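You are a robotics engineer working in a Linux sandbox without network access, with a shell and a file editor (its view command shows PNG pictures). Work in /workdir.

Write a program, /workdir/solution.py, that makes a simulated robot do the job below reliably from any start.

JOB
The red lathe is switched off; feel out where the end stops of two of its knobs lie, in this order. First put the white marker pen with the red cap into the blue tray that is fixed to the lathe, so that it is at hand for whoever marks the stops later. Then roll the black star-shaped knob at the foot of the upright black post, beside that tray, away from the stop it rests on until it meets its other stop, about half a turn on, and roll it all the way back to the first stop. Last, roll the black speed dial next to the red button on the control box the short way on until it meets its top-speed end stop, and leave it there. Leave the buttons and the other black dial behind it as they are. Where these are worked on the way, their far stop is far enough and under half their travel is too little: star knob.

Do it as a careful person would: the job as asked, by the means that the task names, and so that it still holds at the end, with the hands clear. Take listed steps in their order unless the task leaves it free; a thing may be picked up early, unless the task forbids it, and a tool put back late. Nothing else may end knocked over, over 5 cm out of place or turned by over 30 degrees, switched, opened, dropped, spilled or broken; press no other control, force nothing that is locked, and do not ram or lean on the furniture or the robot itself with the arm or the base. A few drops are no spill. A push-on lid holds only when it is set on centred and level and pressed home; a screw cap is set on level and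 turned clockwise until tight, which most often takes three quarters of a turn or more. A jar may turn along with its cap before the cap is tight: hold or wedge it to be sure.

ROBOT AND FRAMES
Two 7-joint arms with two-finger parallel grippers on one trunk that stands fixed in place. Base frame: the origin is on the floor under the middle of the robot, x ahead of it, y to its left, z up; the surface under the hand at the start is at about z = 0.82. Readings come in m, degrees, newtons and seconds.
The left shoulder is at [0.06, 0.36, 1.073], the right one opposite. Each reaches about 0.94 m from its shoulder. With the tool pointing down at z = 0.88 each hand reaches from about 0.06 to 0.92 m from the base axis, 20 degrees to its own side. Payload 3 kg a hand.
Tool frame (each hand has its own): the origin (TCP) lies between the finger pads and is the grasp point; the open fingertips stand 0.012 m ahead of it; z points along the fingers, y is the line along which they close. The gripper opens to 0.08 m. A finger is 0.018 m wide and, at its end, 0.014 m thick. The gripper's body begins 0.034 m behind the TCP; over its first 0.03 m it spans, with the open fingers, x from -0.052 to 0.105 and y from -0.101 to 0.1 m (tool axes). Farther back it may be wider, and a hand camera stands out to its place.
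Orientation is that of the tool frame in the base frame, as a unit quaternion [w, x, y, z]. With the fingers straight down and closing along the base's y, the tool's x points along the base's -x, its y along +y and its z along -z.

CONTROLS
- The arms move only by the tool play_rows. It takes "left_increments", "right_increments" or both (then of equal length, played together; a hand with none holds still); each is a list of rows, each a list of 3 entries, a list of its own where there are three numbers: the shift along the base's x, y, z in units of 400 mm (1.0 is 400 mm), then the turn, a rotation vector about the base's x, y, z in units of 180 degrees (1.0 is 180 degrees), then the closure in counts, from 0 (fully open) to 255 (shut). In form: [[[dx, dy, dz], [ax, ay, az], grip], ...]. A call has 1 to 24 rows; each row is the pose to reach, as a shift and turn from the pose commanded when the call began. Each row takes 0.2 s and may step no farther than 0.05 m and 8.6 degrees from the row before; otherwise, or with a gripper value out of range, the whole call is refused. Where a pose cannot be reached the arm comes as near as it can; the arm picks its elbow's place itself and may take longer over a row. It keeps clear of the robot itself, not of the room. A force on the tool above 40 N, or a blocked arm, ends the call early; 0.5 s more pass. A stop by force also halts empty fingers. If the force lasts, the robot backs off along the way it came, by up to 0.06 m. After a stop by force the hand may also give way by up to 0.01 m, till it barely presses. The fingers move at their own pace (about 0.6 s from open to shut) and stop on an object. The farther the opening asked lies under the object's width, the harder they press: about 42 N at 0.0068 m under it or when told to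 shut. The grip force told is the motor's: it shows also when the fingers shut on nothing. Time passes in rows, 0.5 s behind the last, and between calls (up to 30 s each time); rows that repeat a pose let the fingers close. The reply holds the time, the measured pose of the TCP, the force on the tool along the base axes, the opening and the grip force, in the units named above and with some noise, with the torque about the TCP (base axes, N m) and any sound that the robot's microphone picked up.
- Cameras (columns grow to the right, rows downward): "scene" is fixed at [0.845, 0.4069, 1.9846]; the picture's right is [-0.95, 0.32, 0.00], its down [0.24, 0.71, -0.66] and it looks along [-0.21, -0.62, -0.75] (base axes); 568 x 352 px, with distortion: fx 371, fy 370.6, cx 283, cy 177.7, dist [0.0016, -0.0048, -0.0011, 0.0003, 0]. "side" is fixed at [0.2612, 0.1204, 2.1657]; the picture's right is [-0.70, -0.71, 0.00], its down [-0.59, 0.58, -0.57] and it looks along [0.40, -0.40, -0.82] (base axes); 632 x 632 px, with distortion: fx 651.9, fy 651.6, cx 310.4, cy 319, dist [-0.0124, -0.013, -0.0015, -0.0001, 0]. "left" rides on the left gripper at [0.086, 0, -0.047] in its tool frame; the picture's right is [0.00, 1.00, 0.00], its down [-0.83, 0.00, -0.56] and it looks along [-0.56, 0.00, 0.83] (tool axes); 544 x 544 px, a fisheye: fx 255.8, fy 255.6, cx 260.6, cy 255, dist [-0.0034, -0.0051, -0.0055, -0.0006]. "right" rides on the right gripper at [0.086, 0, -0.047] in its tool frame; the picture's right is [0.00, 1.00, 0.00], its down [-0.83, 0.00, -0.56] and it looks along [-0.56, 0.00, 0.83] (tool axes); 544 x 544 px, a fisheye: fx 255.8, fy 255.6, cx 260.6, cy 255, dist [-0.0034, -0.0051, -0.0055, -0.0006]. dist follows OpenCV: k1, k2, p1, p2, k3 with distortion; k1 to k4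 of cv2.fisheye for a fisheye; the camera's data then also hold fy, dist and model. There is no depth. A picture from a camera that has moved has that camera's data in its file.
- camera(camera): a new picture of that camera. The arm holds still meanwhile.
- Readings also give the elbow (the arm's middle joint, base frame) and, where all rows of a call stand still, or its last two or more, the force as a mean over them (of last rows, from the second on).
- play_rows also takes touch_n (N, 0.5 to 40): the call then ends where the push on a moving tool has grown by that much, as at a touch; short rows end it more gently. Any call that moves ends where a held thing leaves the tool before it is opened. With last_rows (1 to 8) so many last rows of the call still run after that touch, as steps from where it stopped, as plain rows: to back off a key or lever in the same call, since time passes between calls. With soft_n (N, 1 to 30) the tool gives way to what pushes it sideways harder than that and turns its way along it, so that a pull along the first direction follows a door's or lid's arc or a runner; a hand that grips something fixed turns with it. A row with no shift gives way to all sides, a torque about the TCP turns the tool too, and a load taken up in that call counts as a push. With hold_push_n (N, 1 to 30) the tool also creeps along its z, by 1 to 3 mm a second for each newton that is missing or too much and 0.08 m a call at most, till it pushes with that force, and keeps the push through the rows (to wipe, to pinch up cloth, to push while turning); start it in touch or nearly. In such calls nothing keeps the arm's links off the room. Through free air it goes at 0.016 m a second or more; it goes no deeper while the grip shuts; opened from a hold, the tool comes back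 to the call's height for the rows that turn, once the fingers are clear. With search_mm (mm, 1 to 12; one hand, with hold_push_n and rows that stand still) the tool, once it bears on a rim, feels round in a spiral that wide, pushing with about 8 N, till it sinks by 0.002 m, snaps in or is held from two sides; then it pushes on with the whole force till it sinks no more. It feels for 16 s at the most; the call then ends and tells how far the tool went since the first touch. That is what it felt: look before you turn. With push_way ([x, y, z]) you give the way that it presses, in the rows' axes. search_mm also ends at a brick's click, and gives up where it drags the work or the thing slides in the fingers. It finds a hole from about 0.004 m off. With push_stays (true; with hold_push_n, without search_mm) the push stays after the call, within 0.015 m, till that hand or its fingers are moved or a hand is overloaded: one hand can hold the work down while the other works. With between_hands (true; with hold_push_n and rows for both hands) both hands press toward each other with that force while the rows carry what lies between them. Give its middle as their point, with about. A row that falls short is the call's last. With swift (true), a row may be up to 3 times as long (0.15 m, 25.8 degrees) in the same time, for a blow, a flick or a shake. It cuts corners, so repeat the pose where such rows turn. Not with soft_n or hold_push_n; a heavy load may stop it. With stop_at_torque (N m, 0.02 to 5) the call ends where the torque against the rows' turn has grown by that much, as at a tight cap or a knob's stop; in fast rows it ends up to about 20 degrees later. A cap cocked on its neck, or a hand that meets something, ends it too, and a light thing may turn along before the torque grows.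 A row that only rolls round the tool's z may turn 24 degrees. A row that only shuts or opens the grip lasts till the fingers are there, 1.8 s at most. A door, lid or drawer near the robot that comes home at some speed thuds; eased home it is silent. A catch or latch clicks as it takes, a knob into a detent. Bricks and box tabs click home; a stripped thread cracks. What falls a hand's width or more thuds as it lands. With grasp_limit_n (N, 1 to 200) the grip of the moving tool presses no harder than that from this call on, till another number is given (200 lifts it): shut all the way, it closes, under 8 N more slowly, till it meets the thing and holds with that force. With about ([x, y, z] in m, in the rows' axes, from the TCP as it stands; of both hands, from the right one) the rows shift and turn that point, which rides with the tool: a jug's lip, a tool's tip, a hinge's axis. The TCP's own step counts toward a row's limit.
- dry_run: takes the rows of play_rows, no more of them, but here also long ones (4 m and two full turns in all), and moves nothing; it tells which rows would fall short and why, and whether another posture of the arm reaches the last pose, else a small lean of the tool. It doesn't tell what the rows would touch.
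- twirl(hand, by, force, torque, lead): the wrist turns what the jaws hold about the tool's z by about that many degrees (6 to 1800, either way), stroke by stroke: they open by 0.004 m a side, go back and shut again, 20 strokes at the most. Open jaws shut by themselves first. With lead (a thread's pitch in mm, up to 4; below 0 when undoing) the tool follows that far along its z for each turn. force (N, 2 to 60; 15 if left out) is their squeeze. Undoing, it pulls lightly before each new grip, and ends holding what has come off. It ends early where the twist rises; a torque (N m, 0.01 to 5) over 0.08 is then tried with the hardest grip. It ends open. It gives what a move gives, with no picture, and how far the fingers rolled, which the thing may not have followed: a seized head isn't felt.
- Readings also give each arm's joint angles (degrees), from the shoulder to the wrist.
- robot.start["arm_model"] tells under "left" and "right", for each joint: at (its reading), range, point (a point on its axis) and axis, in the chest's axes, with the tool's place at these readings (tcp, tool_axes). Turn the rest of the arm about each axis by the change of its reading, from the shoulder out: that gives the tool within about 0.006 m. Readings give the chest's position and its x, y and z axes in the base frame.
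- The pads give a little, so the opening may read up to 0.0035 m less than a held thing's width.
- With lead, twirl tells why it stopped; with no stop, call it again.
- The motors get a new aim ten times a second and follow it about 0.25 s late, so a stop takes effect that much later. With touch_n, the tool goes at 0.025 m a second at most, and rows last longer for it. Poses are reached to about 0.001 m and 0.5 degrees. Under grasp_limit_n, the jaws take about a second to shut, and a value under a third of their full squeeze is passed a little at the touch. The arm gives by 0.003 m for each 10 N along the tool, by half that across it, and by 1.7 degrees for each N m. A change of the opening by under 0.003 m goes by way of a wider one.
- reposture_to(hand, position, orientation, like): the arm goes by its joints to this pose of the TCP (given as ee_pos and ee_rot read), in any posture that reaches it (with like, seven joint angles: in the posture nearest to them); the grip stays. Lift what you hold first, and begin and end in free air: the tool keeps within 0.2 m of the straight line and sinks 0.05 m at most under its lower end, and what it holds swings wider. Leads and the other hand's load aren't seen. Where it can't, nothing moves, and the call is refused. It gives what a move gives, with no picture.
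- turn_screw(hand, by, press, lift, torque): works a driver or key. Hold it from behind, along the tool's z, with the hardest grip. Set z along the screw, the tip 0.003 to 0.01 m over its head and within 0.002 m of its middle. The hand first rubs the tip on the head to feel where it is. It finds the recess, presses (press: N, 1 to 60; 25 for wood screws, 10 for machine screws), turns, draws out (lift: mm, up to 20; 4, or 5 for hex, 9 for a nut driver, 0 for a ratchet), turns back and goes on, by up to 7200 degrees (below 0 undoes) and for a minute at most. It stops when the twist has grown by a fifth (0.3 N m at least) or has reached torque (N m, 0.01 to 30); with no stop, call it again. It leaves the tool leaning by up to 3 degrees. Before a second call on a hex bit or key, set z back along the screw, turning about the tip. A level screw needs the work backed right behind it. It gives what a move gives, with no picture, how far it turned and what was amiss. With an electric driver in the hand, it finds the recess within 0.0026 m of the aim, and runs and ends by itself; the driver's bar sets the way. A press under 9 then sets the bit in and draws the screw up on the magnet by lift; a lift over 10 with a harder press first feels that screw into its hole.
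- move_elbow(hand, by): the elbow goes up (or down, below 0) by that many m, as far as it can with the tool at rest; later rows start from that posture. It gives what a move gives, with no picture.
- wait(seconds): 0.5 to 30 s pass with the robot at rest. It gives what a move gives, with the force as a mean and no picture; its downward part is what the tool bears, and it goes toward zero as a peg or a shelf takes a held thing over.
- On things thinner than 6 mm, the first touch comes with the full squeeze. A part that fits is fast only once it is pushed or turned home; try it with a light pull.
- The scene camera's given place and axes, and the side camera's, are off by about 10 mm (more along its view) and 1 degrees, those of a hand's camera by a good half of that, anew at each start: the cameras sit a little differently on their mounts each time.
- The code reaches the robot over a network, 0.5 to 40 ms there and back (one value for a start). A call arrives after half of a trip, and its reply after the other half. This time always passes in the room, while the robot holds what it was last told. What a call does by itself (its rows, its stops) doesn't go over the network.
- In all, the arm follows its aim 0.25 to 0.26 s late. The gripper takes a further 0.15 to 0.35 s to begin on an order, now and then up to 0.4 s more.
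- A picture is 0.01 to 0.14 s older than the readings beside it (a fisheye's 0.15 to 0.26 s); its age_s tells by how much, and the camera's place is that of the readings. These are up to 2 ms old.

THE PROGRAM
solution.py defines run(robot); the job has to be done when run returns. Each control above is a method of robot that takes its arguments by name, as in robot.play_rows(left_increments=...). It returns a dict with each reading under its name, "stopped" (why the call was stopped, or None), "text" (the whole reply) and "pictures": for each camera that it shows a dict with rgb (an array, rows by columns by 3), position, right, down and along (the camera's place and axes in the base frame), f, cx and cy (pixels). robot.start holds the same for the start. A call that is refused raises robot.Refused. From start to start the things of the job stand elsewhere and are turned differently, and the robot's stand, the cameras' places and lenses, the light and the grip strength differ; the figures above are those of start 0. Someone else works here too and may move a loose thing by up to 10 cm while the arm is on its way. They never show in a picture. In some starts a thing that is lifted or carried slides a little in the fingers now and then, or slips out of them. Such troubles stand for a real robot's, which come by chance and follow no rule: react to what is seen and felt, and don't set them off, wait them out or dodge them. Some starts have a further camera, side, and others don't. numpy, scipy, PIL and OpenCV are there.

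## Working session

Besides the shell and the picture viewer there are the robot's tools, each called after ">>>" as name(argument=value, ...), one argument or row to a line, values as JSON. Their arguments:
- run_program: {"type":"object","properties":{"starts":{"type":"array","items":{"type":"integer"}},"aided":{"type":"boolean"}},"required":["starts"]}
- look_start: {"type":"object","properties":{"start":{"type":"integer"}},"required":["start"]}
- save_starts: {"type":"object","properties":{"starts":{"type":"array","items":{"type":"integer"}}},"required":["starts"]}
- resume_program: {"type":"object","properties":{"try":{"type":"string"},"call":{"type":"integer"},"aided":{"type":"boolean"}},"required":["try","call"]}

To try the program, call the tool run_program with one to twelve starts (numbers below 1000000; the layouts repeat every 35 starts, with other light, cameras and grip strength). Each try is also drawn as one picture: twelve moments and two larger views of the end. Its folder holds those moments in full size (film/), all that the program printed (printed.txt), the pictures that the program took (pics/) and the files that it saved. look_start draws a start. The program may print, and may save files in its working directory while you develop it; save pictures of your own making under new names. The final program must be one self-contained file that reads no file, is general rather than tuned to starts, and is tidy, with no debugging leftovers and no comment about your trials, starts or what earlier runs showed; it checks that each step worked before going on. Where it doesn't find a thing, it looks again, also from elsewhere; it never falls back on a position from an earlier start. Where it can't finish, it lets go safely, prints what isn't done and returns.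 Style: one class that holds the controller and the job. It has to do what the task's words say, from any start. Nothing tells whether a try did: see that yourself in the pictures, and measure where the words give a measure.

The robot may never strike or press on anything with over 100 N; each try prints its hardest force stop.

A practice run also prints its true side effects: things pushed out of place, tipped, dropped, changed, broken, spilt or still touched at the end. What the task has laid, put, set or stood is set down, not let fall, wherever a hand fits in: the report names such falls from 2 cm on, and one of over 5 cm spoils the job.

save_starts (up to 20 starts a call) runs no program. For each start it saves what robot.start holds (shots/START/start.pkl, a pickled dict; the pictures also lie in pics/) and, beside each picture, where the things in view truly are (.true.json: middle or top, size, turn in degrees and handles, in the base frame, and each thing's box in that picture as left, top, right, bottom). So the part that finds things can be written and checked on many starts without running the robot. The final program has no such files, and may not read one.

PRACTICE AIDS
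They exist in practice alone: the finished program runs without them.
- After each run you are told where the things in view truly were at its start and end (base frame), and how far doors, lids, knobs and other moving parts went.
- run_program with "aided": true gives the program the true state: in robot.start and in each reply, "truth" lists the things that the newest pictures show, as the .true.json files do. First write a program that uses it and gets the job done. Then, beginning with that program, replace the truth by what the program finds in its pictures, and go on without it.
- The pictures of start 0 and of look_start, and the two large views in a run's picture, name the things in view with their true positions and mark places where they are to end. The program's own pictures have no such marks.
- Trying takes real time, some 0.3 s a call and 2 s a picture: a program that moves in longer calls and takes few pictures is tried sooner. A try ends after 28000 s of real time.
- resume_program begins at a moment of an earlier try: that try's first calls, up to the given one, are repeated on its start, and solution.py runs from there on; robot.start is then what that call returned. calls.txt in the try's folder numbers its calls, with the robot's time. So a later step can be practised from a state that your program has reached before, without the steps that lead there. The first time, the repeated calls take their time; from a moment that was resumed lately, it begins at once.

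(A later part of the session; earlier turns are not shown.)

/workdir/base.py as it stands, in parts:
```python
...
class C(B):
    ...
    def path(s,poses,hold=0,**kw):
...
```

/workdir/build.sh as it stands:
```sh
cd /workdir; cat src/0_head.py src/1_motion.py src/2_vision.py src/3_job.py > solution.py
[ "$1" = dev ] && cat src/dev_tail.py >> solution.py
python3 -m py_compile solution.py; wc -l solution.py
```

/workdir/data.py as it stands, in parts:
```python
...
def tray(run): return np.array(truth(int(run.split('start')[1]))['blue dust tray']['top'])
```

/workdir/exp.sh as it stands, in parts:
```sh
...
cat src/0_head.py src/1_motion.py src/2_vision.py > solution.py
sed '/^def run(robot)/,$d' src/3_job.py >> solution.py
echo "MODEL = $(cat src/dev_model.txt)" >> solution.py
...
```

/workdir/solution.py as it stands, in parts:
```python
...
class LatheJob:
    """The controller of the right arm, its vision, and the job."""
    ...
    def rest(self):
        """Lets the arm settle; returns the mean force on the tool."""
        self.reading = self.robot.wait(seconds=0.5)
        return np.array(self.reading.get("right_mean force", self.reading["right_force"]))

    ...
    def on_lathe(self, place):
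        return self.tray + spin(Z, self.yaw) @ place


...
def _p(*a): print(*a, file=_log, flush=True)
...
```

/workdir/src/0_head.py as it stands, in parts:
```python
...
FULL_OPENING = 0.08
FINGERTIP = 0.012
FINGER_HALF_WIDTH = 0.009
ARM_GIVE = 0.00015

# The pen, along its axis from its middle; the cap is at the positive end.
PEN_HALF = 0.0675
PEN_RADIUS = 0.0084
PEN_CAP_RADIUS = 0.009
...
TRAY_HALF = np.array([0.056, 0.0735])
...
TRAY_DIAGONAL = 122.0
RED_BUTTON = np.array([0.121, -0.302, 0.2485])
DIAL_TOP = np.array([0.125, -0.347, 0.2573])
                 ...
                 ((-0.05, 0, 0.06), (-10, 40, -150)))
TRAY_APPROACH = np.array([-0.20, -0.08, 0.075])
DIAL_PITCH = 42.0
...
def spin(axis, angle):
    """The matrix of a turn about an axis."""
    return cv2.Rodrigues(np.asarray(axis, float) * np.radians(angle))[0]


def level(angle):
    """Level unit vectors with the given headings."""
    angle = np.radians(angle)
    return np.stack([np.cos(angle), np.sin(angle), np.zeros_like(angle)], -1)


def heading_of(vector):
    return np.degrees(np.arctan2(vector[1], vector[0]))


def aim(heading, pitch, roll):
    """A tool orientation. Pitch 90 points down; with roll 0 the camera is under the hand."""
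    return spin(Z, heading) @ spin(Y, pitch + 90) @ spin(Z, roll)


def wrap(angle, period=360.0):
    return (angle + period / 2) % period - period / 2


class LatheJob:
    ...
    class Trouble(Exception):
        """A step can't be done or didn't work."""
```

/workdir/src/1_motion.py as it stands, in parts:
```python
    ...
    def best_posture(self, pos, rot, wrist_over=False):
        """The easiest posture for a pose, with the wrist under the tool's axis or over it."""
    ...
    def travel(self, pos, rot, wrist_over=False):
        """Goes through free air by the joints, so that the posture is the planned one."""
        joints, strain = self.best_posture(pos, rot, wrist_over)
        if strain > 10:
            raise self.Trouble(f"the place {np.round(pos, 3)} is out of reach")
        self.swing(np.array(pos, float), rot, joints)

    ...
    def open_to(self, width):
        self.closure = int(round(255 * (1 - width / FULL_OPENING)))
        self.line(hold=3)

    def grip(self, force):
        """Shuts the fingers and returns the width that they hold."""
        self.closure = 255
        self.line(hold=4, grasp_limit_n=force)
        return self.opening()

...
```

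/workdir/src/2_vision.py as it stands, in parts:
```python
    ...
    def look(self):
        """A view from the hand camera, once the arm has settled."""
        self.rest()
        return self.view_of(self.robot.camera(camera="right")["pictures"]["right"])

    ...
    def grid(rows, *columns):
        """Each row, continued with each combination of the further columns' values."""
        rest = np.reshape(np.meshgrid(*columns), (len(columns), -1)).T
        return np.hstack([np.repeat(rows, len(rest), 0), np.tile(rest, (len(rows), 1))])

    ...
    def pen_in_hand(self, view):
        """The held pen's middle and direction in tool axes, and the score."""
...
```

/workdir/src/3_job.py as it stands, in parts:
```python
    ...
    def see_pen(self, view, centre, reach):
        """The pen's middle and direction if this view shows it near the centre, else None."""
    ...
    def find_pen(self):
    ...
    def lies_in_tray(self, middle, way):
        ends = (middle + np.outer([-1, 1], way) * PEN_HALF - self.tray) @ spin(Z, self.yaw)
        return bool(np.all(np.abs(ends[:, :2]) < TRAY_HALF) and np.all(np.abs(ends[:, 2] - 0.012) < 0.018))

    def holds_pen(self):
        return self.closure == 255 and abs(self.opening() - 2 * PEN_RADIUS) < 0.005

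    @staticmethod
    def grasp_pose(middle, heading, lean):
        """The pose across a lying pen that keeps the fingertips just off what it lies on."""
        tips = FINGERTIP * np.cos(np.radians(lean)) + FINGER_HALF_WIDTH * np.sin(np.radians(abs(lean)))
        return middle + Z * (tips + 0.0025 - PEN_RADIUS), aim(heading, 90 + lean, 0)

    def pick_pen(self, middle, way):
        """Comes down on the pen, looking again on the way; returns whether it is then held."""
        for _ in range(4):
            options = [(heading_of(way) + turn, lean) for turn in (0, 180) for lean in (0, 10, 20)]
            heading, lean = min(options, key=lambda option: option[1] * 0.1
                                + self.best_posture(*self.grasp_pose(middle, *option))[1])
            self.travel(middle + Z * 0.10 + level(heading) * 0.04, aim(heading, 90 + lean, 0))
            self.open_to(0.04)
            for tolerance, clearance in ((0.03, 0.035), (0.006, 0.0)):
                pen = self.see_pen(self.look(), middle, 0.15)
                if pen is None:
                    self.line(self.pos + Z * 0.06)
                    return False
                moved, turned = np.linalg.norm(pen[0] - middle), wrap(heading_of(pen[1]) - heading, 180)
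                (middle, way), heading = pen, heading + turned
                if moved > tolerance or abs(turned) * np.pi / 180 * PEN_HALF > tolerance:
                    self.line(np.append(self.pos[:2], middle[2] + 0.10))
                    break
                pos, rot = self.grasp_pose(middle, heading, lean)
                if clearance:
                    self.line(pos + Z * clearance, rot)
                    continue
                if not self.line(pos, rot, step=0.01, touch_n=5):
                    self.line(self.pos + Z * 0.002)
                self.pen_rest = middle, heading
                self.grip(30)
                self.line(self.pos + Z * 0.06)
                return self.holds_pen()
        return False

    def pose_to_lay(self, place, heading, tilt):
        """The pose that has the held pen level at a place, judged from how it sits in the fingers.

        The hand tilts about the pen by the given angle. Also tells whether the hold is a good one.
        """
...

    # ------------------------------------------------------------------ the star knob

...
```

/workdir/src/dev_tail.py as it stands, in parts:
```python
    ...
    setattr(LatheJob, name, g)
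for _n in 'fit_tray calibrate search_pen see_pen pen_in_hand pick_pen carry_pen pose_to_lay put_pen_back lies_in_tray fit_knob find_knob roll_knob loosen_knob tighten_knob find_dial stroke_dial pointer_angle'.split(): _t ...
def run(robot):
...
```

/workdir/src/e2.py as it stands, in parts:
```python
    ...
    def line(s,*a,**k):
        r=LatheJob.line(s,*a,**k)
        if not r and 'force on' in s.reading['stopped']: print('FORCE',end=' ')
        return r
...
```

View /workdir/start0/pics/000_side.png

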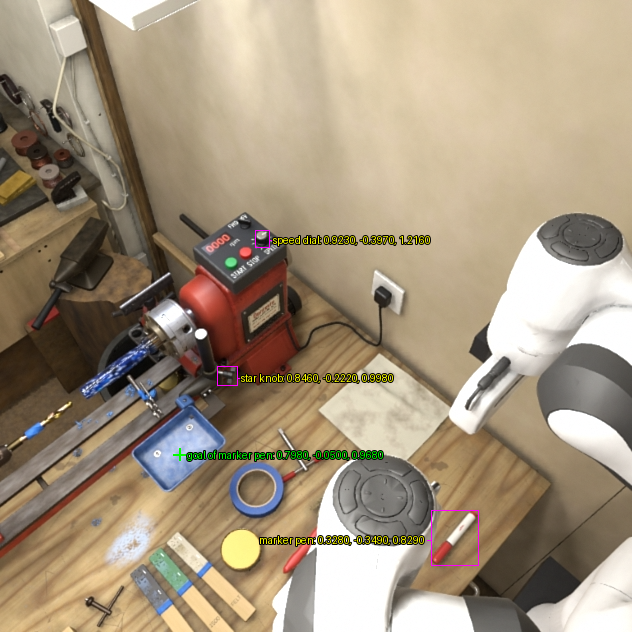

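```bash
cd /workdir; ls runs | tail -30; ls runs/021_start14 runs/021_start14/film; grep -n "camera" runs/021_start14/log.txt | head -30
```

```text
013_start13
013_start2
014_start2
015_start2
016_start2
017_start2
018_start2
019_start2
020_start26
021_start10
021_start11
021_start14
021_start2
021_start4
021_start6
021_start7
021_start8
022_start26
023_start15
023_start16
023_start17
023_start18
023_start19
023_start21
023_start22
023_start23
023_start24
023_start25
023_start27
023_start29
runs/021_start14:
calls.txt
film
film.png
log.txt
pics
printed.txt
snap_005_right.pkl
snap_008_right.pkl
snap_011_right.pkl
snap_015_right.pkl
snap_018_right.pkl
snap_022_right.pkl
snap_026_right.pkl
snap_029_right.pkl
snap_034_right.pkl
snap_038_right.pkl
snap_045_right.pkl
snap_050_right.pkl
snap_055_right.pkl
snap_058_right.pkl
snap_061_right.pkl
snap_119_right.pkl
snap_125_right.pkl
snap_128_right.pkl
snap_131_right.pkl
snap_162_right.pkl
snap_165_right.pkl
snap_168_right.pkl
solution.py

runs/021_start14/film:
00_0s.png
01_18s.png
02_41s.png
03_60s.png
04_81s.png
05_98s.png
06_117s.png
07_142s.png
08_167s.png
09_197s.png
10_238s.png
11_274s.png
6:5 camera ['look', 'inspect'] ([0.471, -0.322, 0.829], -93.0, [0.82, 0.838])
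9:8 camera ['look', 'inspect'] ([0.471, -0.322, 0.829], -93.0, [0.82, 0.838])
12:11 camera ['look', 'inspect'] ([0.471, -0.322, 0.829], -93.0, [0.82, 0.838])
16:15 camera ['look', 'inspect'] ([0.471, -0.322, 0.829], -93.0, [0.82, 0.838])
19:18 camera ['look', 'inspect'] ([0.471, -0.322, 0.829], -93.0, [0.82, 0.838])
25:22 camera ['look', 'find_pen'] ([0.471, -0.322, 0.829], -93.0, [0.82, 0.838])
35:26 camera ['look', 'pick_pen'] ([0.471, -0.322, 0.829], -93.0, [0.82, 0.838])
41:29 camera ['look', 'pick_pen'] ([0.471, -0.322, 0.829], -93.0, [0.82, 0.838])
50:34 camera ['look', 'pose_to_lay'] ([0.472, -0.321, 0.887], -94.0, [0.878, 0.897])
56:38 camera ['look', 'pose_to_lay'] ([0.796, -0.102, 1.027], -58.0, [1.015, 1.039])
66:45 camera ['look', 'stow_pen'] ([0.796, -0.103, 0.979], -58.0, [0.966, 0.992])
77:50 camera ['look', 'inspect'] ([0.796, -0.103, 0.979], -58.0, [0.966, 0.992])
82:55 camera ['look', 'knob_views'] ([0.796, -0.103, 0.979], -58.0, [0.966, 0.992])
85:58 camera ['look', 'knob_views'] ([0.796, -0.103, 0.979], -58.0, [0.966, 0.992])
88:61 camera ['look', 'knob_views'] ([0.796, -0.103, 0.979], -58.0, [0.966, 0.992])
169:119 camera ['look', 'knob_views'] ([0.796, -0.103, 0.979], -58.0, [0.966, 0.992])
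176:125 camera ['look', 'inspect'] ([0.796, -0.103, 0.979], -58.0, [0.966, 0.992])
179:128 camera ['look', 'inspect'] ([0.796, -0.103, 0.979], -58.0, [0.966, 0.992])
182:131 camera ['look', 'inspect'] ([0.796, -0.103, 0.979], -58.0, [0.966, 0.992])
219:162 camera ['look', 'inspect'] ([0.796, -0.103, 0.979], -58.0, [0.966, 0.992])
222:165 camera ['look', 'inspect'] ([0.796, -0.103, 0.979], -58.0, [0.966, 0.992])
225:168 camera ['look', 'inspect'] ([0.796, -0.103, 0.979], -58.0, [0.966, 0.992])
```

```bash
cd /workdir; cp -r src src_bak1; python3 - <<'EOF'
import re
p='src/3_job.py'; s=open(p).read()
a=s.index('    @staticmethod\n    def grasp_pose'); b=s.index('    # ------------------------------------------------------------------ the star knob')
new='''    @staticmethod
    def grasp_pose(middle, heading, lean):
        """The pose across a lying pen that has the fingertips down on what it lies on."""
        tips = FINGERTIP * np.cos(np.radians(lean)) + FINGER_HALF_WIDTH * np.sin(np.radians(abs(lean)))
        return middle + Z * (tips - PEN_RADIUS), aim(heading, 90 + lean, 0)

    def clears_lathe(self, pos, rot):
        """Whether the hand has room: before the tray when down at the bench, else before the bed and post."""
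        corners = pos + self.grid(np.array(HAND_BOX[0])[:, None], *HAND_BOX[1:]) @ rot.T
        x, y, _ = ((corners - self.tray) @ spin(Z, self.yaw)).T
        if pos[2] < self.tray[2] - 0.02:
            return x.max() < -TRAY_HALF[0] - 0.01
        return x.max() < 0.125 and y.min() > -0.14

    def choose_grasp(self, middle, way):
        """The easiest heading and lean for the hand that keep it off the lathe."""
        options = [(heading_of(way) + turn, lean) for turn in (0, 180) for lean in (0, 10, 20, -20, 40, -40)]
        rated = [(abs(lean) * 0.1 + self.best_posture(*self.grasp_pose(middle, heading, lean))[1], heading, lean)
                 for heading, lean in options if self.clears_lathe(*self.grasp_pose(middle, heading, lean))]
        if not rated:
            raise self.Trouble("the pen lies too near the lathe for the hand")
        return min(rated)[1:]

    def pick_pen(self, middle, way, off_middle):
        """Comes down on the pen, looking again on the way; returns whether it is then held."""
        for _ in range(4):
            heading, lean = self.choose_grasp(middle, way)
            rot = self.grasp_pose(middle, heading, lean)[1]
            self.travel(middle - rot[:, 2] * 0.10 + level(heading) * 0.04, rot)
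            self.open_to(0.04)
            for tolerance, clearance in ((0.03, 0.035), (0.006, 0.0)):
                pen = self.see_pen(self.look(), middle, 0.15)
                if pen is None:
                    self.draw_back(0.06)
                    return False
                moved, turned = np.linalg.norm(pen[0] - middle), wrap(heading_of(pen[1]) - heading, 180)
                (middle, way), heading = pen, heading + turned
                if moved > tolerance or abs(turned) * np.pi / 180 * PEN_HALF > tolerance:
                    self.draw_back(max(0.0, middle[2] + 0.10 - self.pos[2]))
                    break
                pos, rot = self.grasp_pose(middle + way * off_middle, heading, lean)
                if clearance:
                    self.line(pos - rot[:, 2] * clearance, rot)
                    continue
                if not self.line(pos, rot, step=0.01, touch_n=4):
                    self.line(self.pos + Z * 0.001)
                self.pen_rest = middle, heading, lean
                self.grip(30)
                self.draw_back(0.06)
                return self.holds_pen()
        return False

    def pose_to_lay(self, place, heading, tilt):
        """The pose that has the held pen level at a place, judged from how it sits in the fingers.

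        The hand tilts about the pen by the given angle. Also returns the pen's slant in the fingers
        and how far it sits from their middle and toward their tips.
        """
        middle, way, merit = self.pen_in_hand(self.look())
        if merit < 0.35 or not self.holds_pen():
            raise self.Trouble("the pen isn't in the fingers")
        slant = wrap(np.degrees(np.arctan2(way[2], way[0])), 180)
        rot = spin(level(heading), tilt) @ aim(heading, 90 + np.clip(slant, -10, 25), 0)
        return place - rot @ middle, rot, -12 < slant < 27 and abs(middle @ way) < 0.028

'''
EOF
grep -n "pen_in_hand" runs/02[13]_start*/log.txt | awk -F'#' '{print $1, $2}' | cut -c1-150 | head -50
```

```text
runs/021_start10/log.txt:49:    pen_in_hand (array([-0.0018, -0.    ,  0.0073]), array([-0.9801, -0.    , -0.1987]), np.float32(0.7363348))
runs/021_start10/log.txt:55:    pen_in_hand (array([-0.002, -0.   ,  0.008]), array([-0.9897, -0.    , -0.1432]), np.float32(0.73108584))
runs/021_start11/log.txt:49:    pen_in_hand (array([-0.0007, -0.    ,  0.0061]), array([-0.9996, -0.    , -0.0283]), np.float32(0.70097375))
runs/021_start11/log.txt:55:    pen_in_hand (array([-0.0006, -0.    ,  0.0062]), array([-0.9997, -0.    , -0.0233]), np.float32(0.73498803))
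runs/021_start14/log.txt:51:    pen_in_hand (array([0.0003, 0.    , 0.0055]), array([-0.9998, -0.    , -0.0207]), np.float32(0.6996388))
runs/021_start14/log.txt:57:    pen_in_hand (array([-0.0001,  0.    ,  0.0062]), array([-0.9996, -0.    , -0.0288]), np.float32(0.7382538))
runs/021_start2/log.txt:49:    pen_in_hand (array([-0.0012,  0.    ,  0.0046]), array([-1.    ,  0.    ,  0.0044]), np.float32(0.7065301))
runs/021_start2/log.txt:55:    pen_in_hand (array([-0.0016, -0.    ,  0.0052]), array([-0.9997, -0.    , -0.0239]), np.float32(0.74335486))
runs/021_start4/log.txt:49:    pen_in_hand (array([0.0013, 0.    , 0.0042]), array([0.9989, 0.    , 0.046 ]), np.float32(0.5396263))
runs/021_start4/log.txt:55:    pen_in_hand (array([0.0015, 0.    , 0.0054]), array([1.   , 0.   , 0.002]), np.float32(0.5988857))
runs/021_start6/log.txt:49:    pen_in_hand (array([0.0012, 0.    , 0.006 ]), array([-0.9997, -0.    , -0.0231]), np.float32(0.66506636))
runs/021_start6/log.txt:55:    pen_in_hand (array([0.001 , 0.    , 0.0068]), array([-0.9996, -0.    , -0.029 ]), np.float32(0.7265709))
runs/021_start7/log.txt:49:    pen_in_hand (array([-0.0007,  0.    ,  0.0053]), array([1.    , 0.    , 0.0008]), np.float32(0.6406974))
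runs/021_start7/log.txt:55:    pen_in_hand (array([-0.001 ,  0.    ,  0.0048]), array([0.9999, 0.    , 0.0121]), np.float32(0.61846644))
runs/021_start8/log.txt:49:    pen_in_hand (array([ 0.0008, -0.    ,  0.0046]), array([-1.    ,  0.    ,  0.0055]), np.float32(0.84063286))
runs/021_start8/log.txt:55:    pen_in_hand (array([0.0002, 0.    , 0.0053]), array([-0.9998, -0.    , -0.0181]), np.float32(0.84439325))
runs/023_start15/log.txt:49:    pen_in_hand (array([0.0005, 0.    , 0.0047]), array([-1.    , -0.    , -0.0015]), np.float32(0.6000548))
runs/023_start15/log.txt:55:    pen_in_hand (array([-0.0008, -0.    ,  0.0052]), array([-0.9997, -0.    , -0.0228]), np.float32(0.72203475))
runs/023_start16/log.txt:50:    pen_in_hand (array([ 0.0008, -0.    ,  0.0045]), array([-1.    ,  0.    ,  0.0002]), np.float32(0.8851772))
runs/023_start16/log.txt:56:    pen_in_hand (array([0.    , 0.    , 0.0035]), array([-0.9996, -0.    , -0.0265]), np.float32(0.80315))
runs/023_start17/log.txt:50:    pen_in_hand (array([-0.0001, -0.    ,  0.0056]), array([ 1.    ,  0.    , -0.0087]), np.float32(0.750824))
runs/023_start17/log.txt:56:    pen_in_hand (array([0.    , 0.    , 0.0054]), array([ 1.    ,  0.    , -0.0018]), np.float32(0.7887524))
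runs/023_start18/log.txt:49:    pen_in_hand (array([-0.0031,  0.    ,  0.0095]), array([1.    , 0.    , 0.0003]), np.float32(0.5641506))
runs/023_start18/log.txt:55:    pen_in_hand (array([-0.    ,  0.    ,  0.0107]), array([0.9997, 0.    , 0.0227]), np.float32(0.6329408))
runs/023_start19/log.txt:49:    pen_in_hand (array([0.0034, 0.    , 0.0067]), array([ 0.9876,  0.    , -0.157 ]), np.float32(0.52463025))
runs/023_start19/log.txt:55:    pen_in_hand (array([-0.001 ,  0.    ,  0.0041]), array([0.999 , 0.    , 0.0447]), np.float32(0.44000164))
runs/023_start21/log.txt:63:    pen_in_hand (array([-0.0037,  0.    ,  0.0069]), array([0.9989, 0.    , 0.0474]), np.float32(0.5831798))
runs/023_start21/log.txt:69:    pen_in_hand (array([-0.0004, -0.    ,  0.0058]), array([ 1.    ,  0.    , -0.0095]), np.float32(0.6557444))
runs/023_start22/log.txt:49:    pen_in_hand (array([-0.0004, -0.    ,  0.0059]), array([-1., -0., -0.]), np.float32(0.7053514))
runs/023_start22/log.txt:55:    pen_in_hand (array([-0.0013, -0.    ,  0.0092]), array([-1.    , -0.    , -0.0081]), np.float32(0.75703436))
runs/023_start23/log.txt:49:    pen_in_hand (array([-0.0003,  0.    ,  0.0045]), array([0.9993, 0.    , 0.0362]), np.float32(0.62225175))
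runs/023_start23/log.txt:55:    pen_in_hand (array([-0.0002,  0.    ,  0.0084]), array([1.    , 0.    , 0.0042]), np.float32(0.78797644))
runs/023_start24/log.txt:49:    pen_in_hand (array([-0.0005,  0.    ,  0.0047]), array([0.9993, 0.    , 0.0377]), np.float32(0.51859385))
runs/023_start24/log.txt:55:    pen_in_hand (array([ 0.   , -0.   ,  0.006]), array([ 0.9998,  0.    , -0.0174]), np.float32(0.5518954))
runs/023_start25/log.txt:63:    pen_in_hand (array([-0.0001,  0.    ,  0.0053]), array([-0.9999, -0.    , -0.0146]), np.float32(0.6558512))
runs/023_start25/log.txt:69:    pen_in_hand (array([-0.0004, -0.    ,  0.0059]), array([-0.9998, -0.    , -0.0178]), np.float32(0.6884932))
runs/023_start27/log.txt:49:    pen_in_hand (array([-0.0009,  0.    ,  0.0057]), array([1.    , 0.    , 0.0023]), np.float32(0.8221553))
runs/023_start27/log.txt:55:    pen_in_hand (array([-0.0007,  0.    ,  0.0108]), array([0.9998, 0.    , 0.0203]), np.float32(0.81935215))
runs/023_start29/log.txt:63:    pen_in_hand (array([0.0005, 0.    , 0.0054]), array([-1.    , -0.    , -0.0025]), np.float32(0.75391245))
runs/023_start29/log.txt:69:    pen_in_hand (array([-0.0001,  0.    ,  0.0059]), array([-0.9995, -0.    , -0.0309]), np.float32(0.7618473))
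```

```bash
cd /workdir; python3 - <<'EOF'
p='src/3_job.py'; s=open(p).read()
a=s.index('    @staticmethod\n    def grasp_pose'); b=s.index('    # ------------------------------------------------------------------ the star knob')
new='''    @staticmethod
    def grasp_pose(point, heading, lean):
        """The pose across a lying pen that has the fingertips down on what it lies on."""
        tips = FINGERTIP * np.cos(np.radians(lean)) + FINGER_HALF_WIDTH * np.sin(np.radians(lean))
        return point + Z * (tips - PEN_RADIUS), aim(heading, 90 + lean, 0)

    def clears_lathe(self, pos, rot):
        """Whether the hand has room: before the tray when down at the bench, else before bed and post."""
        corners = pos + np.reshape(np.meshgrid(*HAND_BOX), (3, -1)).T @ rot.T
        x, y, _ = ((corners - self.tray) @ spin(Z, self.yaw)).T
        if pos[2] < self.tray[2] - 0.02:
            return x.max() < -TRAY_HALF[0] - 0.01
        return x.max() < BED_FRONT and y.min() > POST_SIDE

    def choose_grasp(self, point, way):
        """The easiest heading and lean of the hand that keep it off the lathe."""
        options = []
        for heading, lean in self.grid(heading_of(way) + np.array([[0], [180]]), [0, 10, 20]):
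            pose = self.grasp_pose(point, heading, lean)
            if self.clears_lathe(*pose):
                options.append((self.best_posture(*pose)[1] + 0.1 * lean, heading, lean))
        if not options:
            raise self.Trouble("the pen lies too near the lathe for the hand")
        return min(options)[1:]

    def reach_pen(self, middle, way, along):
        """Comes down round the pen, looking again on the way; returns whether the fingers got there."""
        for _ in range(4):
            heading, lean = self.choose_grasp(middle + way * along, way)
            self.travel(middle + Z * 0.10 + level(heading) * 0.04, aim(heading, 90 + lean, 0))
            self.open_to(0.04)
            for tolerance, clearance in ((0.03, 0.035), (0.006, 0.0)):
                pen = self.see_pen(self.look(), middle, 0.15)
                if pen is None:
                    return False
                moved, turned = np.linalg.norm(pen[0] - middle), wrap(heading_of(pen[1]) - heading, 180)
                (middle, way), heading = pen, heading + turned
                if moved > tolerance or np.radians(abs(turned)) * PEN_HALF > tolerance:
                    self.line(np.append(self.pos[:2], middle[2] + 0.10))
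                    break
                pos, rot = self.grasp_pose(middle + way * along, heading, lean)
                if clearance:
                    self.line(pos + Z * clearance, rot)
                    continue
                if not self.line(pos, rot, step=0.01, touch_n=4):
                    self.line(self.pos + Z * 0.001)
                self.pen_rest = self.pen_rest or (middle, heading)
                return self.pos[2] < pos[2] + 0.006
        return False

    def pick_pen(self, middle, way, along):
        """Grips the pen this far from its middle and lifts the hand; returns whether the pen is held."""
        if self.reach_pen(middle, way, along):
            self.grip(30)
            if not self.holds_pen():
                self.open_to(0.04)
        self.line(self.pos + Z * 0.06)
        return self.holds_pen()

    def see_hold(self):
        """The held pen's middle in tool axes and its slant in the fingers."""
        middle, way, merit = self.pen_in_hand(self.look())
        if merit < 0.35 or not self.holds_pen():
            raise self.Trouble("the pen isn't in the fingers")
        return middle, wrap(np.degrees(np.arctan2(way[2], way[0])), 180)

    @staticmethod
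    def pose_to_lay(hold, place, heading, tilt):
        """The pose that has the held pen level at a place, with the hand tilted about the pen."""
        middle, slant = hold
        rot = spin(level(heading), tilt) @ aim(heading, 90 + np.clip(slant, -10, 25), 0)
        return place - rot @ middle, rot

    @staticmethod
    def is_good_hold(hold, deepest):
        """Whether the pen sits about square and centred, and no nearer to the fingertips than given."""
        middle, slant = hold
        along, depth = (middle @ spin(Y, -slant))[::2]
        return -12 < slant < 27 and abs(along) < 0.028 and depth < deepest

    def lay_pen(self, pos, rot):
        """Lowers the pen until it rests, lets go and lifts the hand."""
        self.line(np.append(pos[:2], max(self.pos[2], pos[2] + 0.03)), rot)
        self.line(pos + Z * 0.03)
        self.line(pos - Z * 0.004, step=0.004, touch_n=3)
        if self.pos[2] > pos[2] + 0.006:
            self.grip(4)
            self.line(pos, step=0.004, touch_n=5)
        self.open_to(0.028)
        self.line(self.pos + Z * 0.09)

    def carry_pen(self):
        """Takes the held pen low over the tray's rim and lays it across; returns whether that went through."""
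        target = self.tray + Z * PEN_CAP_RADIUS, self.yaw + TRAY_DIAGONAL + 180, 12
        hold = self.see_hold()
        if self.is_good_hold(hold, FINGERTIP - 0.003):
            pos, rot = self.pose_to_lay(hold, *target)
            self.travel(self.on_lathe(TRAY_APPROACH), rot)
            self.line(pos + Z * 0.043, step=0.03)
            hold = self.see_hold()
            if self.is_good_hold(hold, np.inf):
                self.lay_pen(*self.pose_to_lay(hold, *target))
                return True
        self.put_pen_back()
        return False

    def put_pen_back(self):
        """Lays the held pen down where it was first picked up."""
        place, heading = self.pen_rest
        if self.pos[2] > place[2] + 0.12:
            self.line(self.on_lathe(TRAY_APPROACH))
        self.travel(place + Z * 0.08, aim(heading, 90, 0))
        self.lay_pen(*self.pose_to_lay(self.see_hold(), place, heading, 0))

    def stow_pen(self):
        pen = self.find_pen()
        for along in (0, 0, 0.018, -0.018, 0, 0, None):
            if self.lies_in_tray(*pen):
                return
            if along is None:
                break
            laid = False
            if self.pick_pen(*pen, along):
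                try:
                    laid = self.carry_pen()
                except self.Trouble:
                    self.rest()
                    if self.holds_pen():
                        raise
                    self.line(self.pos + Z * 0.06)
            seen = laid and self.see_pen(self.look(), self.tray, 0.1)
            self.open_to(FULL_OPENING)
            pen = seen or self.find_pen()
        raise self.Trouble("the pen wouldn't stay in the fingers")

'''
s=s[:a]+new+s[b:]
open(p,'w').write(s)
p='src/0_head.py'; s=open(p).read()
s=s.replace("ARM_GIVE = 0.00015\n","HAND_BOX = ((-0.052, 0.11), (-0.1, 0.1), (-0.034, -0.2))\nARM_GIVE = 0.00015\n")
s=s.replace("RED_BUTTON =","BED_FRONT = 0.125\nPOST_SIDE = -0.14\nRED_BUTTON =")
s=s.replace("[-0.20, -0.08, 0.075]","[-0.20, -0.08, 0.06]")
open(p,'w').write(s)
p='src/dev_tail.py'; s=open(p).read()
s=s.replace("pose_to_lay put_pen_back","see_hold choose_grasp reach_pen put_pen_back")
open(p,'w').write(s)
EOF
sh build.sh dev; python3 - <<'EOF'
import numpy as np, sys
sys.path.insert(0,'/workdir')
import os; os.chdir('/tmp')
import solution as S
for slant in (0,20,-10):
    way=S.X*np.cos(np.radians(slant))+S.Z*np.sin(np.radians(slant))
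    m=-way*0.02+np.cross(way,S.Y)*0.006
    print(slant,(m@S.spin(S.Y,-slant))[::2])
EOF
```

```text
973 solution.py
0 [-0.02   0.006]
20 [-0.02   0.006]
-10 [-0.02   0.006]
```

```bash
cd /workdir; python3 - <<'EOF'
p='src/3_job.py'; s=open(p).read()
a=s.index('    def carry_pen'); b=s.index('    # ------------------------------------------------------------------ the star knob')
new='''    def carry_pen(self, deepest):
        """Takes the held pen low over the tray's rim and lays it across; returns whether that went through."""
        target = self.tray + Z * PEN_CAP_RADIUS, self.yaw + TRAY_DIAGONAL + 180, 12
        hold = self.see_hold()
        if self.is_good_hold(hold, deepest):
            pos, rot = self.pose_to_lay(hold, *target)
            self.travel(self.on_lathe(TRAY_APPROACH), rot)
            self.line(pos + Z * 0.043, step=0.03)
            hold = self.see_hold()
            if self.is_good_hold(hold, np.inf):
                self.lay_pen(*self.pose_to_lay(hold, *target))
                return True
        self.put_pen_back()
        return False

    def put_pen_back(self):
        """Lays the held pen down where it was first picked up."""
        place, heading = self.pen_rest
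        if self.pos[2] > place[2] + 0.12:
            self.line(self.on_lathe(TRAY_APPROACH))
        self.travel(place + Z * 0.08, aim(heading, 90, 0))
        self.lay_pen(*self.pose_to_lay(self.see_hold(), place, heading, 0))

    def stow_pen(self):
        pen = self.find_pen()
        for attempt, along in enumerate((0, 0, 0.018, -0.018, 0, 0)):
            laid = False
            if self.pick_pen(*pen, along):
                try:
                    laid = self.carry_pen(FINGERTIP - 0.003 if attempt < 2 else np.inf)
                except self.Trouble:
                    self.rest()
                    if self.holds_pen():
                        raise
                    self.line(self.pos + Z * 0.06)
            seen = laid and self.see_pen(self.look(), self.tray, 0.1)
            self.open_to(FULL_OPENING)
            pen = seen or self.find_pen()
            if self.lies_in_tray(*pen):
                print("The pen lies in the tray.")
                return
        raise self.Trouble("the pen wouldn't stay in the fingers")

'''
s=s[:a]+new+s[b:]
open(p,'w').write(s)
EOF
cat > src/fault.py <<'EOF'

LatheJob.work_knob = lambda s: None
LatheJob.work_dial = lambda s: None
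_carry, _good, _line, _hold = LatheJob.carry_pen, LatheJob.is_good_hold, LatheJob.line, LatheJob.see_hold
_st = dict(n=-1, k=0)
def _drop(s):
    _p('  ### DROP at', s.pos); s.open_to(0.03); s.closure = 255; _line(s, hold=4)
def carry(s, d):
    _st['n'] += 1; _st['k'] = 0
    _p('  ### attempt', _st['n'])
    if _st['n'] == 2: _drop(s)
    return _carry(s, d)
def good(hold, d):
    _st['k'] += 1
    if (_st['n'], _st['k']) in ((0, 1), (1, 2)): return False
    return _good(hold, d)
def line(s, pos=None, rot=None, step=0.02, *a, **k):
    if step == 0.03 and _st['n'] == 3:
        share = (0, 0.8, 0.9, 1.0, 0.1)[int(abs(s.pen_rest[0][0]) * 1e5) % 5]
        _line(s, s.pos + (pos - s.pos) * share); _p('  ### share', share); _drop(s)
    return _line(s, pos, rot, step, *a, **k)
LatheJob.carry_pen, LatheJob.is_good_hold, LatheJob.line = carry, staticmethod(good), line
EOF
sh build.sh dev; cat src/fault.py >> solution.py; python3 -m py_compile solution.py
```

```text
972 solution.py
```

>>> run_program(
  starts=[30,31,32,34,1,3],
  aided=true,
)

```text
start 30: the program ran to its end; ended at 213 s after 132 calls; force stops 0; side effects: none; picture: runs/024_start30/film.png
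truly, at the start (base frame, m): marker pen middle [0.362, -0.022, 0.829], turned 86.0 degrees; blue dust tray top [0.798, -0.05, 0.968], turned -90.0 degrees; star knob middle [0.846, -0.222, 0.998], turned to 180.0 degrees (shut 0.0, open 180.0); speed dial middle [0.923, -0.397, 1.216], turned to 235.0 degrees (shut 0.0, open 270.0)
truly, at the end (base frame, m): marker pen middle [0.757, -0.069, 1.002], turned -55.0 degrees; blue dust tray top [0.798, -0.05, 0.968], turned -90.0 degrees; star knob middle [0.846, -0.222, 0.998], turned to 180.0 degrees (shut 0.0, open 180.0); speed dial middle [0.923, -0.397, 1.216], turned to 235.0 degrees (shut 0.0, open 270.0); accessory post middle [0.884, -0.2, 1.047], slid to -0.0 (shut 0.0, open 0.035); chuck screw middle [0.916, -0.187, 1.132], turned to 853.3 degrees (shut 0.0, open 1440.0); first chuck jaw middle [0.914, -0.153, 1.101], slid to 0.008 (shut 0.0, open 0.014); hand brush middle [0.546, -0.195, 0.838], turned -90.0 degrees; masking tape middle [0.68, -0.13, 0.832], turned -90.0 degrees; fourth chuck jaw middle [0.946, -0.153, 1.141], slid to 0.008 (shut 0.0, open 0.014); open wax tin middle [0.61, -0.025, 0.832], turned -90.0 degrees; tee handle jaw key middle [0.694, -0.248, 0.826], turned -102.0 degrees; green start button middle [0.919, -0.316, 1.213], slid to -0.0 (shut 0.0, open 0.004); blue resin handle middle [0.95, -0.067, 1.105], turned 90.0 degrees; four-jaw chuck middle [0.95, -0.235, 1.105], turned to -0.0 degrees (shut 0.0, open 360.0); second chuck jaw middle [0.954, -0.153, 1.069], slid to 0.008 (shut 0.0, open 0.014)
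truly, parts that move: star knob turns from 0 (shut) to 180 (open) degrees: 180 at the start, 180 to 180 on the way, 180 at the end; speed dial turns from 0 (shut) to 270 (open) degrees: 235 at the start, 235 to 235 on the way, 235 at the end; chuck screw turns from 0 (shut) to 1440 (open) degrees: 853.3 at the start, 853.3 to 853.3 on the way, 853.3 at the end; green start button slides from 0 (shut) to 4 (open) mm: -0 at the start, -0 to -0 on the way, -0 at the end; first chuck jaw slides from 0 (shut) to 14 (open) mm: 8 at the start, 8 to 8 on the way, 8 at the end; fourth chuck jaw slides from 0 (shut) to 14 (open) mm: 8 at the start, 8 to 8 on the way, 8 at the end; red stop button slides from 0 (shut) to 4 (open) mm: -0 at the start, -0 to -0 on the way, -0 at the end; accessory post slides from 0 (shut) to 35 (open) mm: -0 at the start, -0 to -0 on the way, -0 at the end
Not done: the pen into the tray, the star knob there and back, the speed dial to its stop (the pen lies too near the lathe for the hand).

start 31: the program ran to its end; ended at 171 s after 103 calls; force stops 0; side effects: none; picture: runs/024_start31/film.png
truly, at the start (base frame, m): marker pen middle [0.287, -0.142, 0.829], turned -88.0 degrees; blue dust tray top [0.798, -0.05, 0.968], turned -90.0 degrees; star knob middle [0.846, -0.222, 0.998], turned to 180.0 degrees (shut 0.0, open 180.0); speed dial middle [0.923, -0.397, 1.216], turned to 235.0 degrees (shut 0.0, open 270.0)
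truly, at the end (base frame, m): marker pen middle [0.287, -0.14, 0.829], turned -88.0 degrees; blue dust tray top [0.798, -0.05, 0.968], turned -90.0 degrees; star knob middle [0.846, -0.222, 0.998], turned to 180.0 degrees (shut 0.0, open 180.0); speed dial middle [0.923, -0.397, 1.216], turned to 235.0 degrees (shut 0.0, open 270.0); hand brush middle [0.546, -0.195, 0.838], turned -90.0 degrees
truly, parts that move: star knob turns from 0 (shut) to 180 (open) degrees: 180 at the start, 180 to 180 on the way, 180 at the end; speed dial turns from 0 (shut) to 270 (open) degrees: 235 at the start, 235 to 235 on the way, 235 at the end; chuck screw turns from 0 (shut) to 1440 (open) degrees: 853.3 at the start, 853.3 to 853.3 on the way, 853.3 at the end; green start button slides from 0 (shut) to 4 (open) mm: -0 at the start, -0 to -0 on the way, -0 at the end; first chuck jaw slides from 0 (shut) to 14 (open) mm: 8 at the start, 8 to 8 on the way, 8 at the end; fourth chuck jaw slides from 0 (shut) to 14 (open) mm: 8 at the start, 8 to 8 on the way, 8 at the end; red stop button slides from 0 (shut) to 4 (open) mm: -0 at the start, -0 to -0 on the way, -0 at the end; accessory post slides from 0 (shut) to 35 (open) mm: -0 at the start, -0 to -0 on the way, -0 at the end
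Not done: the pen into the tray, the star knob there and back, the speed dial to its stop (the place [ 0.287 -0.1    0.929] is out of reach).

start 32: the program ran to its end; ended at 289 s after 191 calls; force stops 1, the hardest at 40 N; side effects: none; picture: runs/024_start32/film.png
truly, at the start (base frame, m): marker pen middle [0.392, -0.332, 0.829], turned 149.0 degrees; blue dust tray top [0.798, -0.05, 0.968], turned -90.0 degrees; star knob middle [0.846, -0.222, 0.998], turned to 180.0 degrees (shut 0.0, open 180.0); speed dial middle [0.923, -0.397, 1.216], turned to 235.0 degrees (shut 0.0, open 270.0)
truly, at the end (base frame, m): marker pen middle [0.579, -0.161, 0.845], turned 157.0 degrees; blue dust tray top [0.798, -0.05, 0.968], turned -90.0 degrees; star knob middle [0.846, -0.222, 0.998], turned to 180.0 degrees (shut 0.0, open 180.0); speed dial middle [0.923, -0.397, 1.216], turned to 235.0 degrees (shut 0.0, open 270.0); hand brush middle [0.548, -0.195, 0.838], turned -90.0 degrees
truly, parts that move: star knob turns from 0 (shut) to 180 (open) degrees: 180 at the start, 180 to 180 on the way, 180 at the end; speed dial turns from 0 (shut) to 270 (open) degrees: 235 at the start, 235 to 235 on the way, 235 at the end; chuck screw turns from 0 (shut) to 1440 (open) degrees: 853.3 at the start, 853.3 to 853.3 on the way, 853.3 at the end; green start button slides from 0 (shut) to 4 (open) mm: -0 at the start, -0 to -0 on the way, -0 at the end; first chuck jaw slides from 0 (shut) to 14 (open) mm: 8 at the start, 8 to 8 on the way, 8 at the end; fourth chuck jaw slides from 0 (shut) to 14 (open) mm: 8 at the start, 8 to 8 on the way, 8 at the end; red stop button slides from 0 (shut) to 4 (open) mm: -0 at the start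, -0 to -0 on the way, -0 at the end; accessory post slides from 0 (shut) to 35 (open) mm: -0 at the start, -0 to -0 on the way, -0 at the end
Not done: the pen into the tray, the star knob there and back, the speed dial to its stop (the pen wouldn't stay in the fingers).

start 34: the program ran to its end; ended at 237 s after 149 calls; force stops 0; side effects: marker was dropped, not set down; picture: runs/024_start34/film.png
truly, at the start (base frame, m): marker pen middle [0.454, -0.068, 0.829], turned -67.0 degrees; blue dust tray top [0.798, -0.05, 0.968], turned -90.0 degrees; star knob middle [0.846, -0.222, 0.998], turned to 180.0 degrees (shut 0.0, open 180.0); speed dial middle [0.923, -0.397, 1.216], turned to 235.0 degrees (shut 0.0, open 270.0)
truly, at the end (base frame, m): marker pen middle [0.562, -0.157, 0.83], turned -72.0 degrees; blue dust tray top [0.798, -0.05, 0.968], turned -90.0 degrees; star knob middle [0.846, -0.222, 0.998], turned to 180.0 degrees (shut 0.0, open 180.0); speed dial middle [0.923, -0.397, 1.216], turned to 235.0 degrees (shut 0.0, open 270.0); hand brush middle [0.546, -0.193, 0.838], turned -90.0 degrees
truly, parts that move: star knob turns from 0 (shut) to 180 (open) degrees: 180 at the start, 180 to 180 on the way, 180 at the end; speed dial turns from 0 (shut) to 270 (open) degrees: 235 at the start, 235 to 235 on the way, 235 at the end; chuck screw turns from 0 (shut) to 1440 (open) degrees: 853.3 at the start, 853.3 to 853.3 on the way, 853.3 at the end; green start button slides from 0 (shut) to 4 (open) mm: -0 at the start, -0 to -0 on the way, -0 at the end; first chuck jaw slides from 0 (shut) to 14 (open) mm: 8 at the start, 8 to 8 on the way, 8 at the end; fourth chuck jaw slides from 0 (shut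) to 14 (open) mm: 8 at the start, 8 to 8 on the way, 8 at the end; red stop button slides from 0 (shut) to 4 (open) mm: -0 at the start, -0 to -0 on the way, -0 at the end; accessory post slides from 0 (shut) to 35 (open) mm: -0 at the start, -0 to -0 on the way, -0 at the end
Not done: the pen into the tray, the star knob there and back, the speed dial to its stop (the pen wouldn't stay in the fingers).

start 1: the program ran to its end; ended at 243 s after 156 calls; force stops 0; side effects: marker was dropped, not set down; picture: runs/024_start1/film.png
truly, at the start (base frame, m): marker pen middle [0.316, -0.119, 0.829], turned -30.0 degrees; blue dust tray top [0.798, 0.0, 0.968], turned -90.0 degrees; star knob middle [0.846, -0.172, 0.998], turned to 180.0 degrees (shut 0.0, open 180.0); speed dial middle [0.923, -0.347, 1.216], turned to 235.0 degrees (shut 0.0, open 270.0)
truly, at the end (base frame, m): marker pen middle [0.597, -0.099, 0.83], turned -58.0 degrees; blue dust tray top [0.798, 0.0, 0.968], turned -90.0 degrees; star knob middle [0.846, -0.172, 0.998], turned to 180.0 degrees (shut 0.0, open 180.0); speed dial middle [0.923, -0.347, 1.216], turned to 235.0 degrees (shut 0.0, open 270.0); hand brush middle [0.546, -0.145, 0.838], turned -90.0 degrees
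truly, parts that move: star knob turns from 0 (shut) to 180 (open) degrees: 180 at the start, 180 to 180 on the way, 180 at the end; speed dial turns from 0 (shut) to 270 (open) degrees: 235 at the start, 235 to 235 on the way, 235 at the end; chuck screw turns from 0 (shut) to 1440 (open) degrees: 853.3 at the start, 853.3 to 853.3 on the way, 853.3 at the end; green start button slides from 0 (shut) to 4 (open) mm: -0 at the start, -0 to -0 on the way, -0 at the end; first chuck jaw slides from 0 (shut) to 14 (open) mm: 8 at the start, 8 to 8 on the way, 8 at the end; fourth chuck jaw slides from 0 (shut) to 14 (open) mm: 8 at the start, 8 to 8 on the way, 8 at the end; accessory post slides from 0 (shut) to 35 (open) mm: -0 at the start, -0 to -0 on the way, -0 at the end; red stop button slides from 0 (shut) to 4 (open) mm: -0 at the start, -0 to -0 on the way, -0 at the end
Not done: the pen into the tray, the star knob there and back, the speed dial to its stop (the pen wouldn't stay in the fingers).

start 3: the program ran to its end; ended at 214 s after 135 calls; force stops 0; side effects: none; picture: runs/024_start3/film.png
truly, at the start (base frame, m): marker pen middle [0.363, -0.116, 0.829], turned -123.0 degrees; blue dust tray top [0.798, -0.05, 0.968], turned -90.0 degrees; star knob middle [0.846, -0.222, 0.998], turned to 180.0 degrees (shut 0.0, open 180.0); speed dial middle [0.923, -0.397, 1.216], turned to 235.0 degrees (shut 0.0, open 270.0)
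truly, at the end (base frame, m): marker pen middle [0.788, -0.047, 0.977], turned 118.0 degrees; blue dust tray top [0.798, -0.05, 0.968], turned -90.0 degrees; star knob middle [0.846, -0.222, 0.998], turned to 180.0 degrees (shut 0.0, open 180.0); speed dial middle [0.923, -0.397, 1.216], turned to 235.0 degrees (shut 0.0, open 270.0); blue resin handle middle [0.95, -0.067, 1.105], turned 90.0 degrees; first chuck jaw middle [0.914, -0.153, 1.101], slid to 0.008 (shut 0.0, open 0.014); accessory post middle [0.884, -0.2, 1.047], slid to -0.0 (shut 0.0, open 0.035); chuck screw middle [0.916, -0.187, 1.132], turned to 853.3 degrees (shut 0.0, open 1440.0); fourth chuck jaw middle [0.946, -0.153, 1.141], slid to 0.008 (shut 0.0, open 0.014); second chuck jaw middle [0.954, -0.153, 1.069], slid to 0.008 (shut 0.0, open 0.014); big gold drill bit middle [0.95, 0.135, 1.105], turned 90.0 degrees; thin drill bit middle [0.943, -0.082, 0.948], turned -97.0 degrees; taped drill bit middle [0.956, -0.073, 0.95], turned -96.0 degrees; third chuck jaw middle [0.986, -0.153, 1.109], slid to 0.008 (shut 0.0, open 0.014); looped blue shaving middle [0.974, 0.0, 0.947], turned -90.0 degrees; tool rest banjo middle [0.943, -0.167, 0.973], slid to 0.0 (shut -0.05, open 0.012)
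truly, parts that move: star knob turns from 0 (shut) to 180 (open) degrees: 180 at the start, 180 to 180 on the way, 180 at the end; speed dial turns from 0 (shut) to 270 (open) degrees: 235 at the start, 235 to 235 on the way, 235 at the end; chuck screw turns from 0 (shut) to 1440 (open) degrees: 853.3 at the start, 853.3 to 853.3 on the way, 853.3 at the end; green start button slides from 0 (shut) to 4 (open) mm: -0 at the start, -0 to -0 on the way, -0 at the end; first chuck jaw slides from 0 (shut) to 14 (open) mm: 8 at the start, 8 to 8 on the way, 8 at the end; fourth chuck jaw slides from 0 (shut) to 14 (open) mm: 8 at the start, 8 to 8 on the way, 8 at the end; accessory post slides from 0 (shut) to 35 (open) mm: -0 at the start, -0 to -0 on the way, -0 at the end; red stop button slides from 0 (shut) to 4 (open) mm: -0 at the start, -0 to -0 on the way, -0 at the end
The pen lies in the tray.
The job is done.
```

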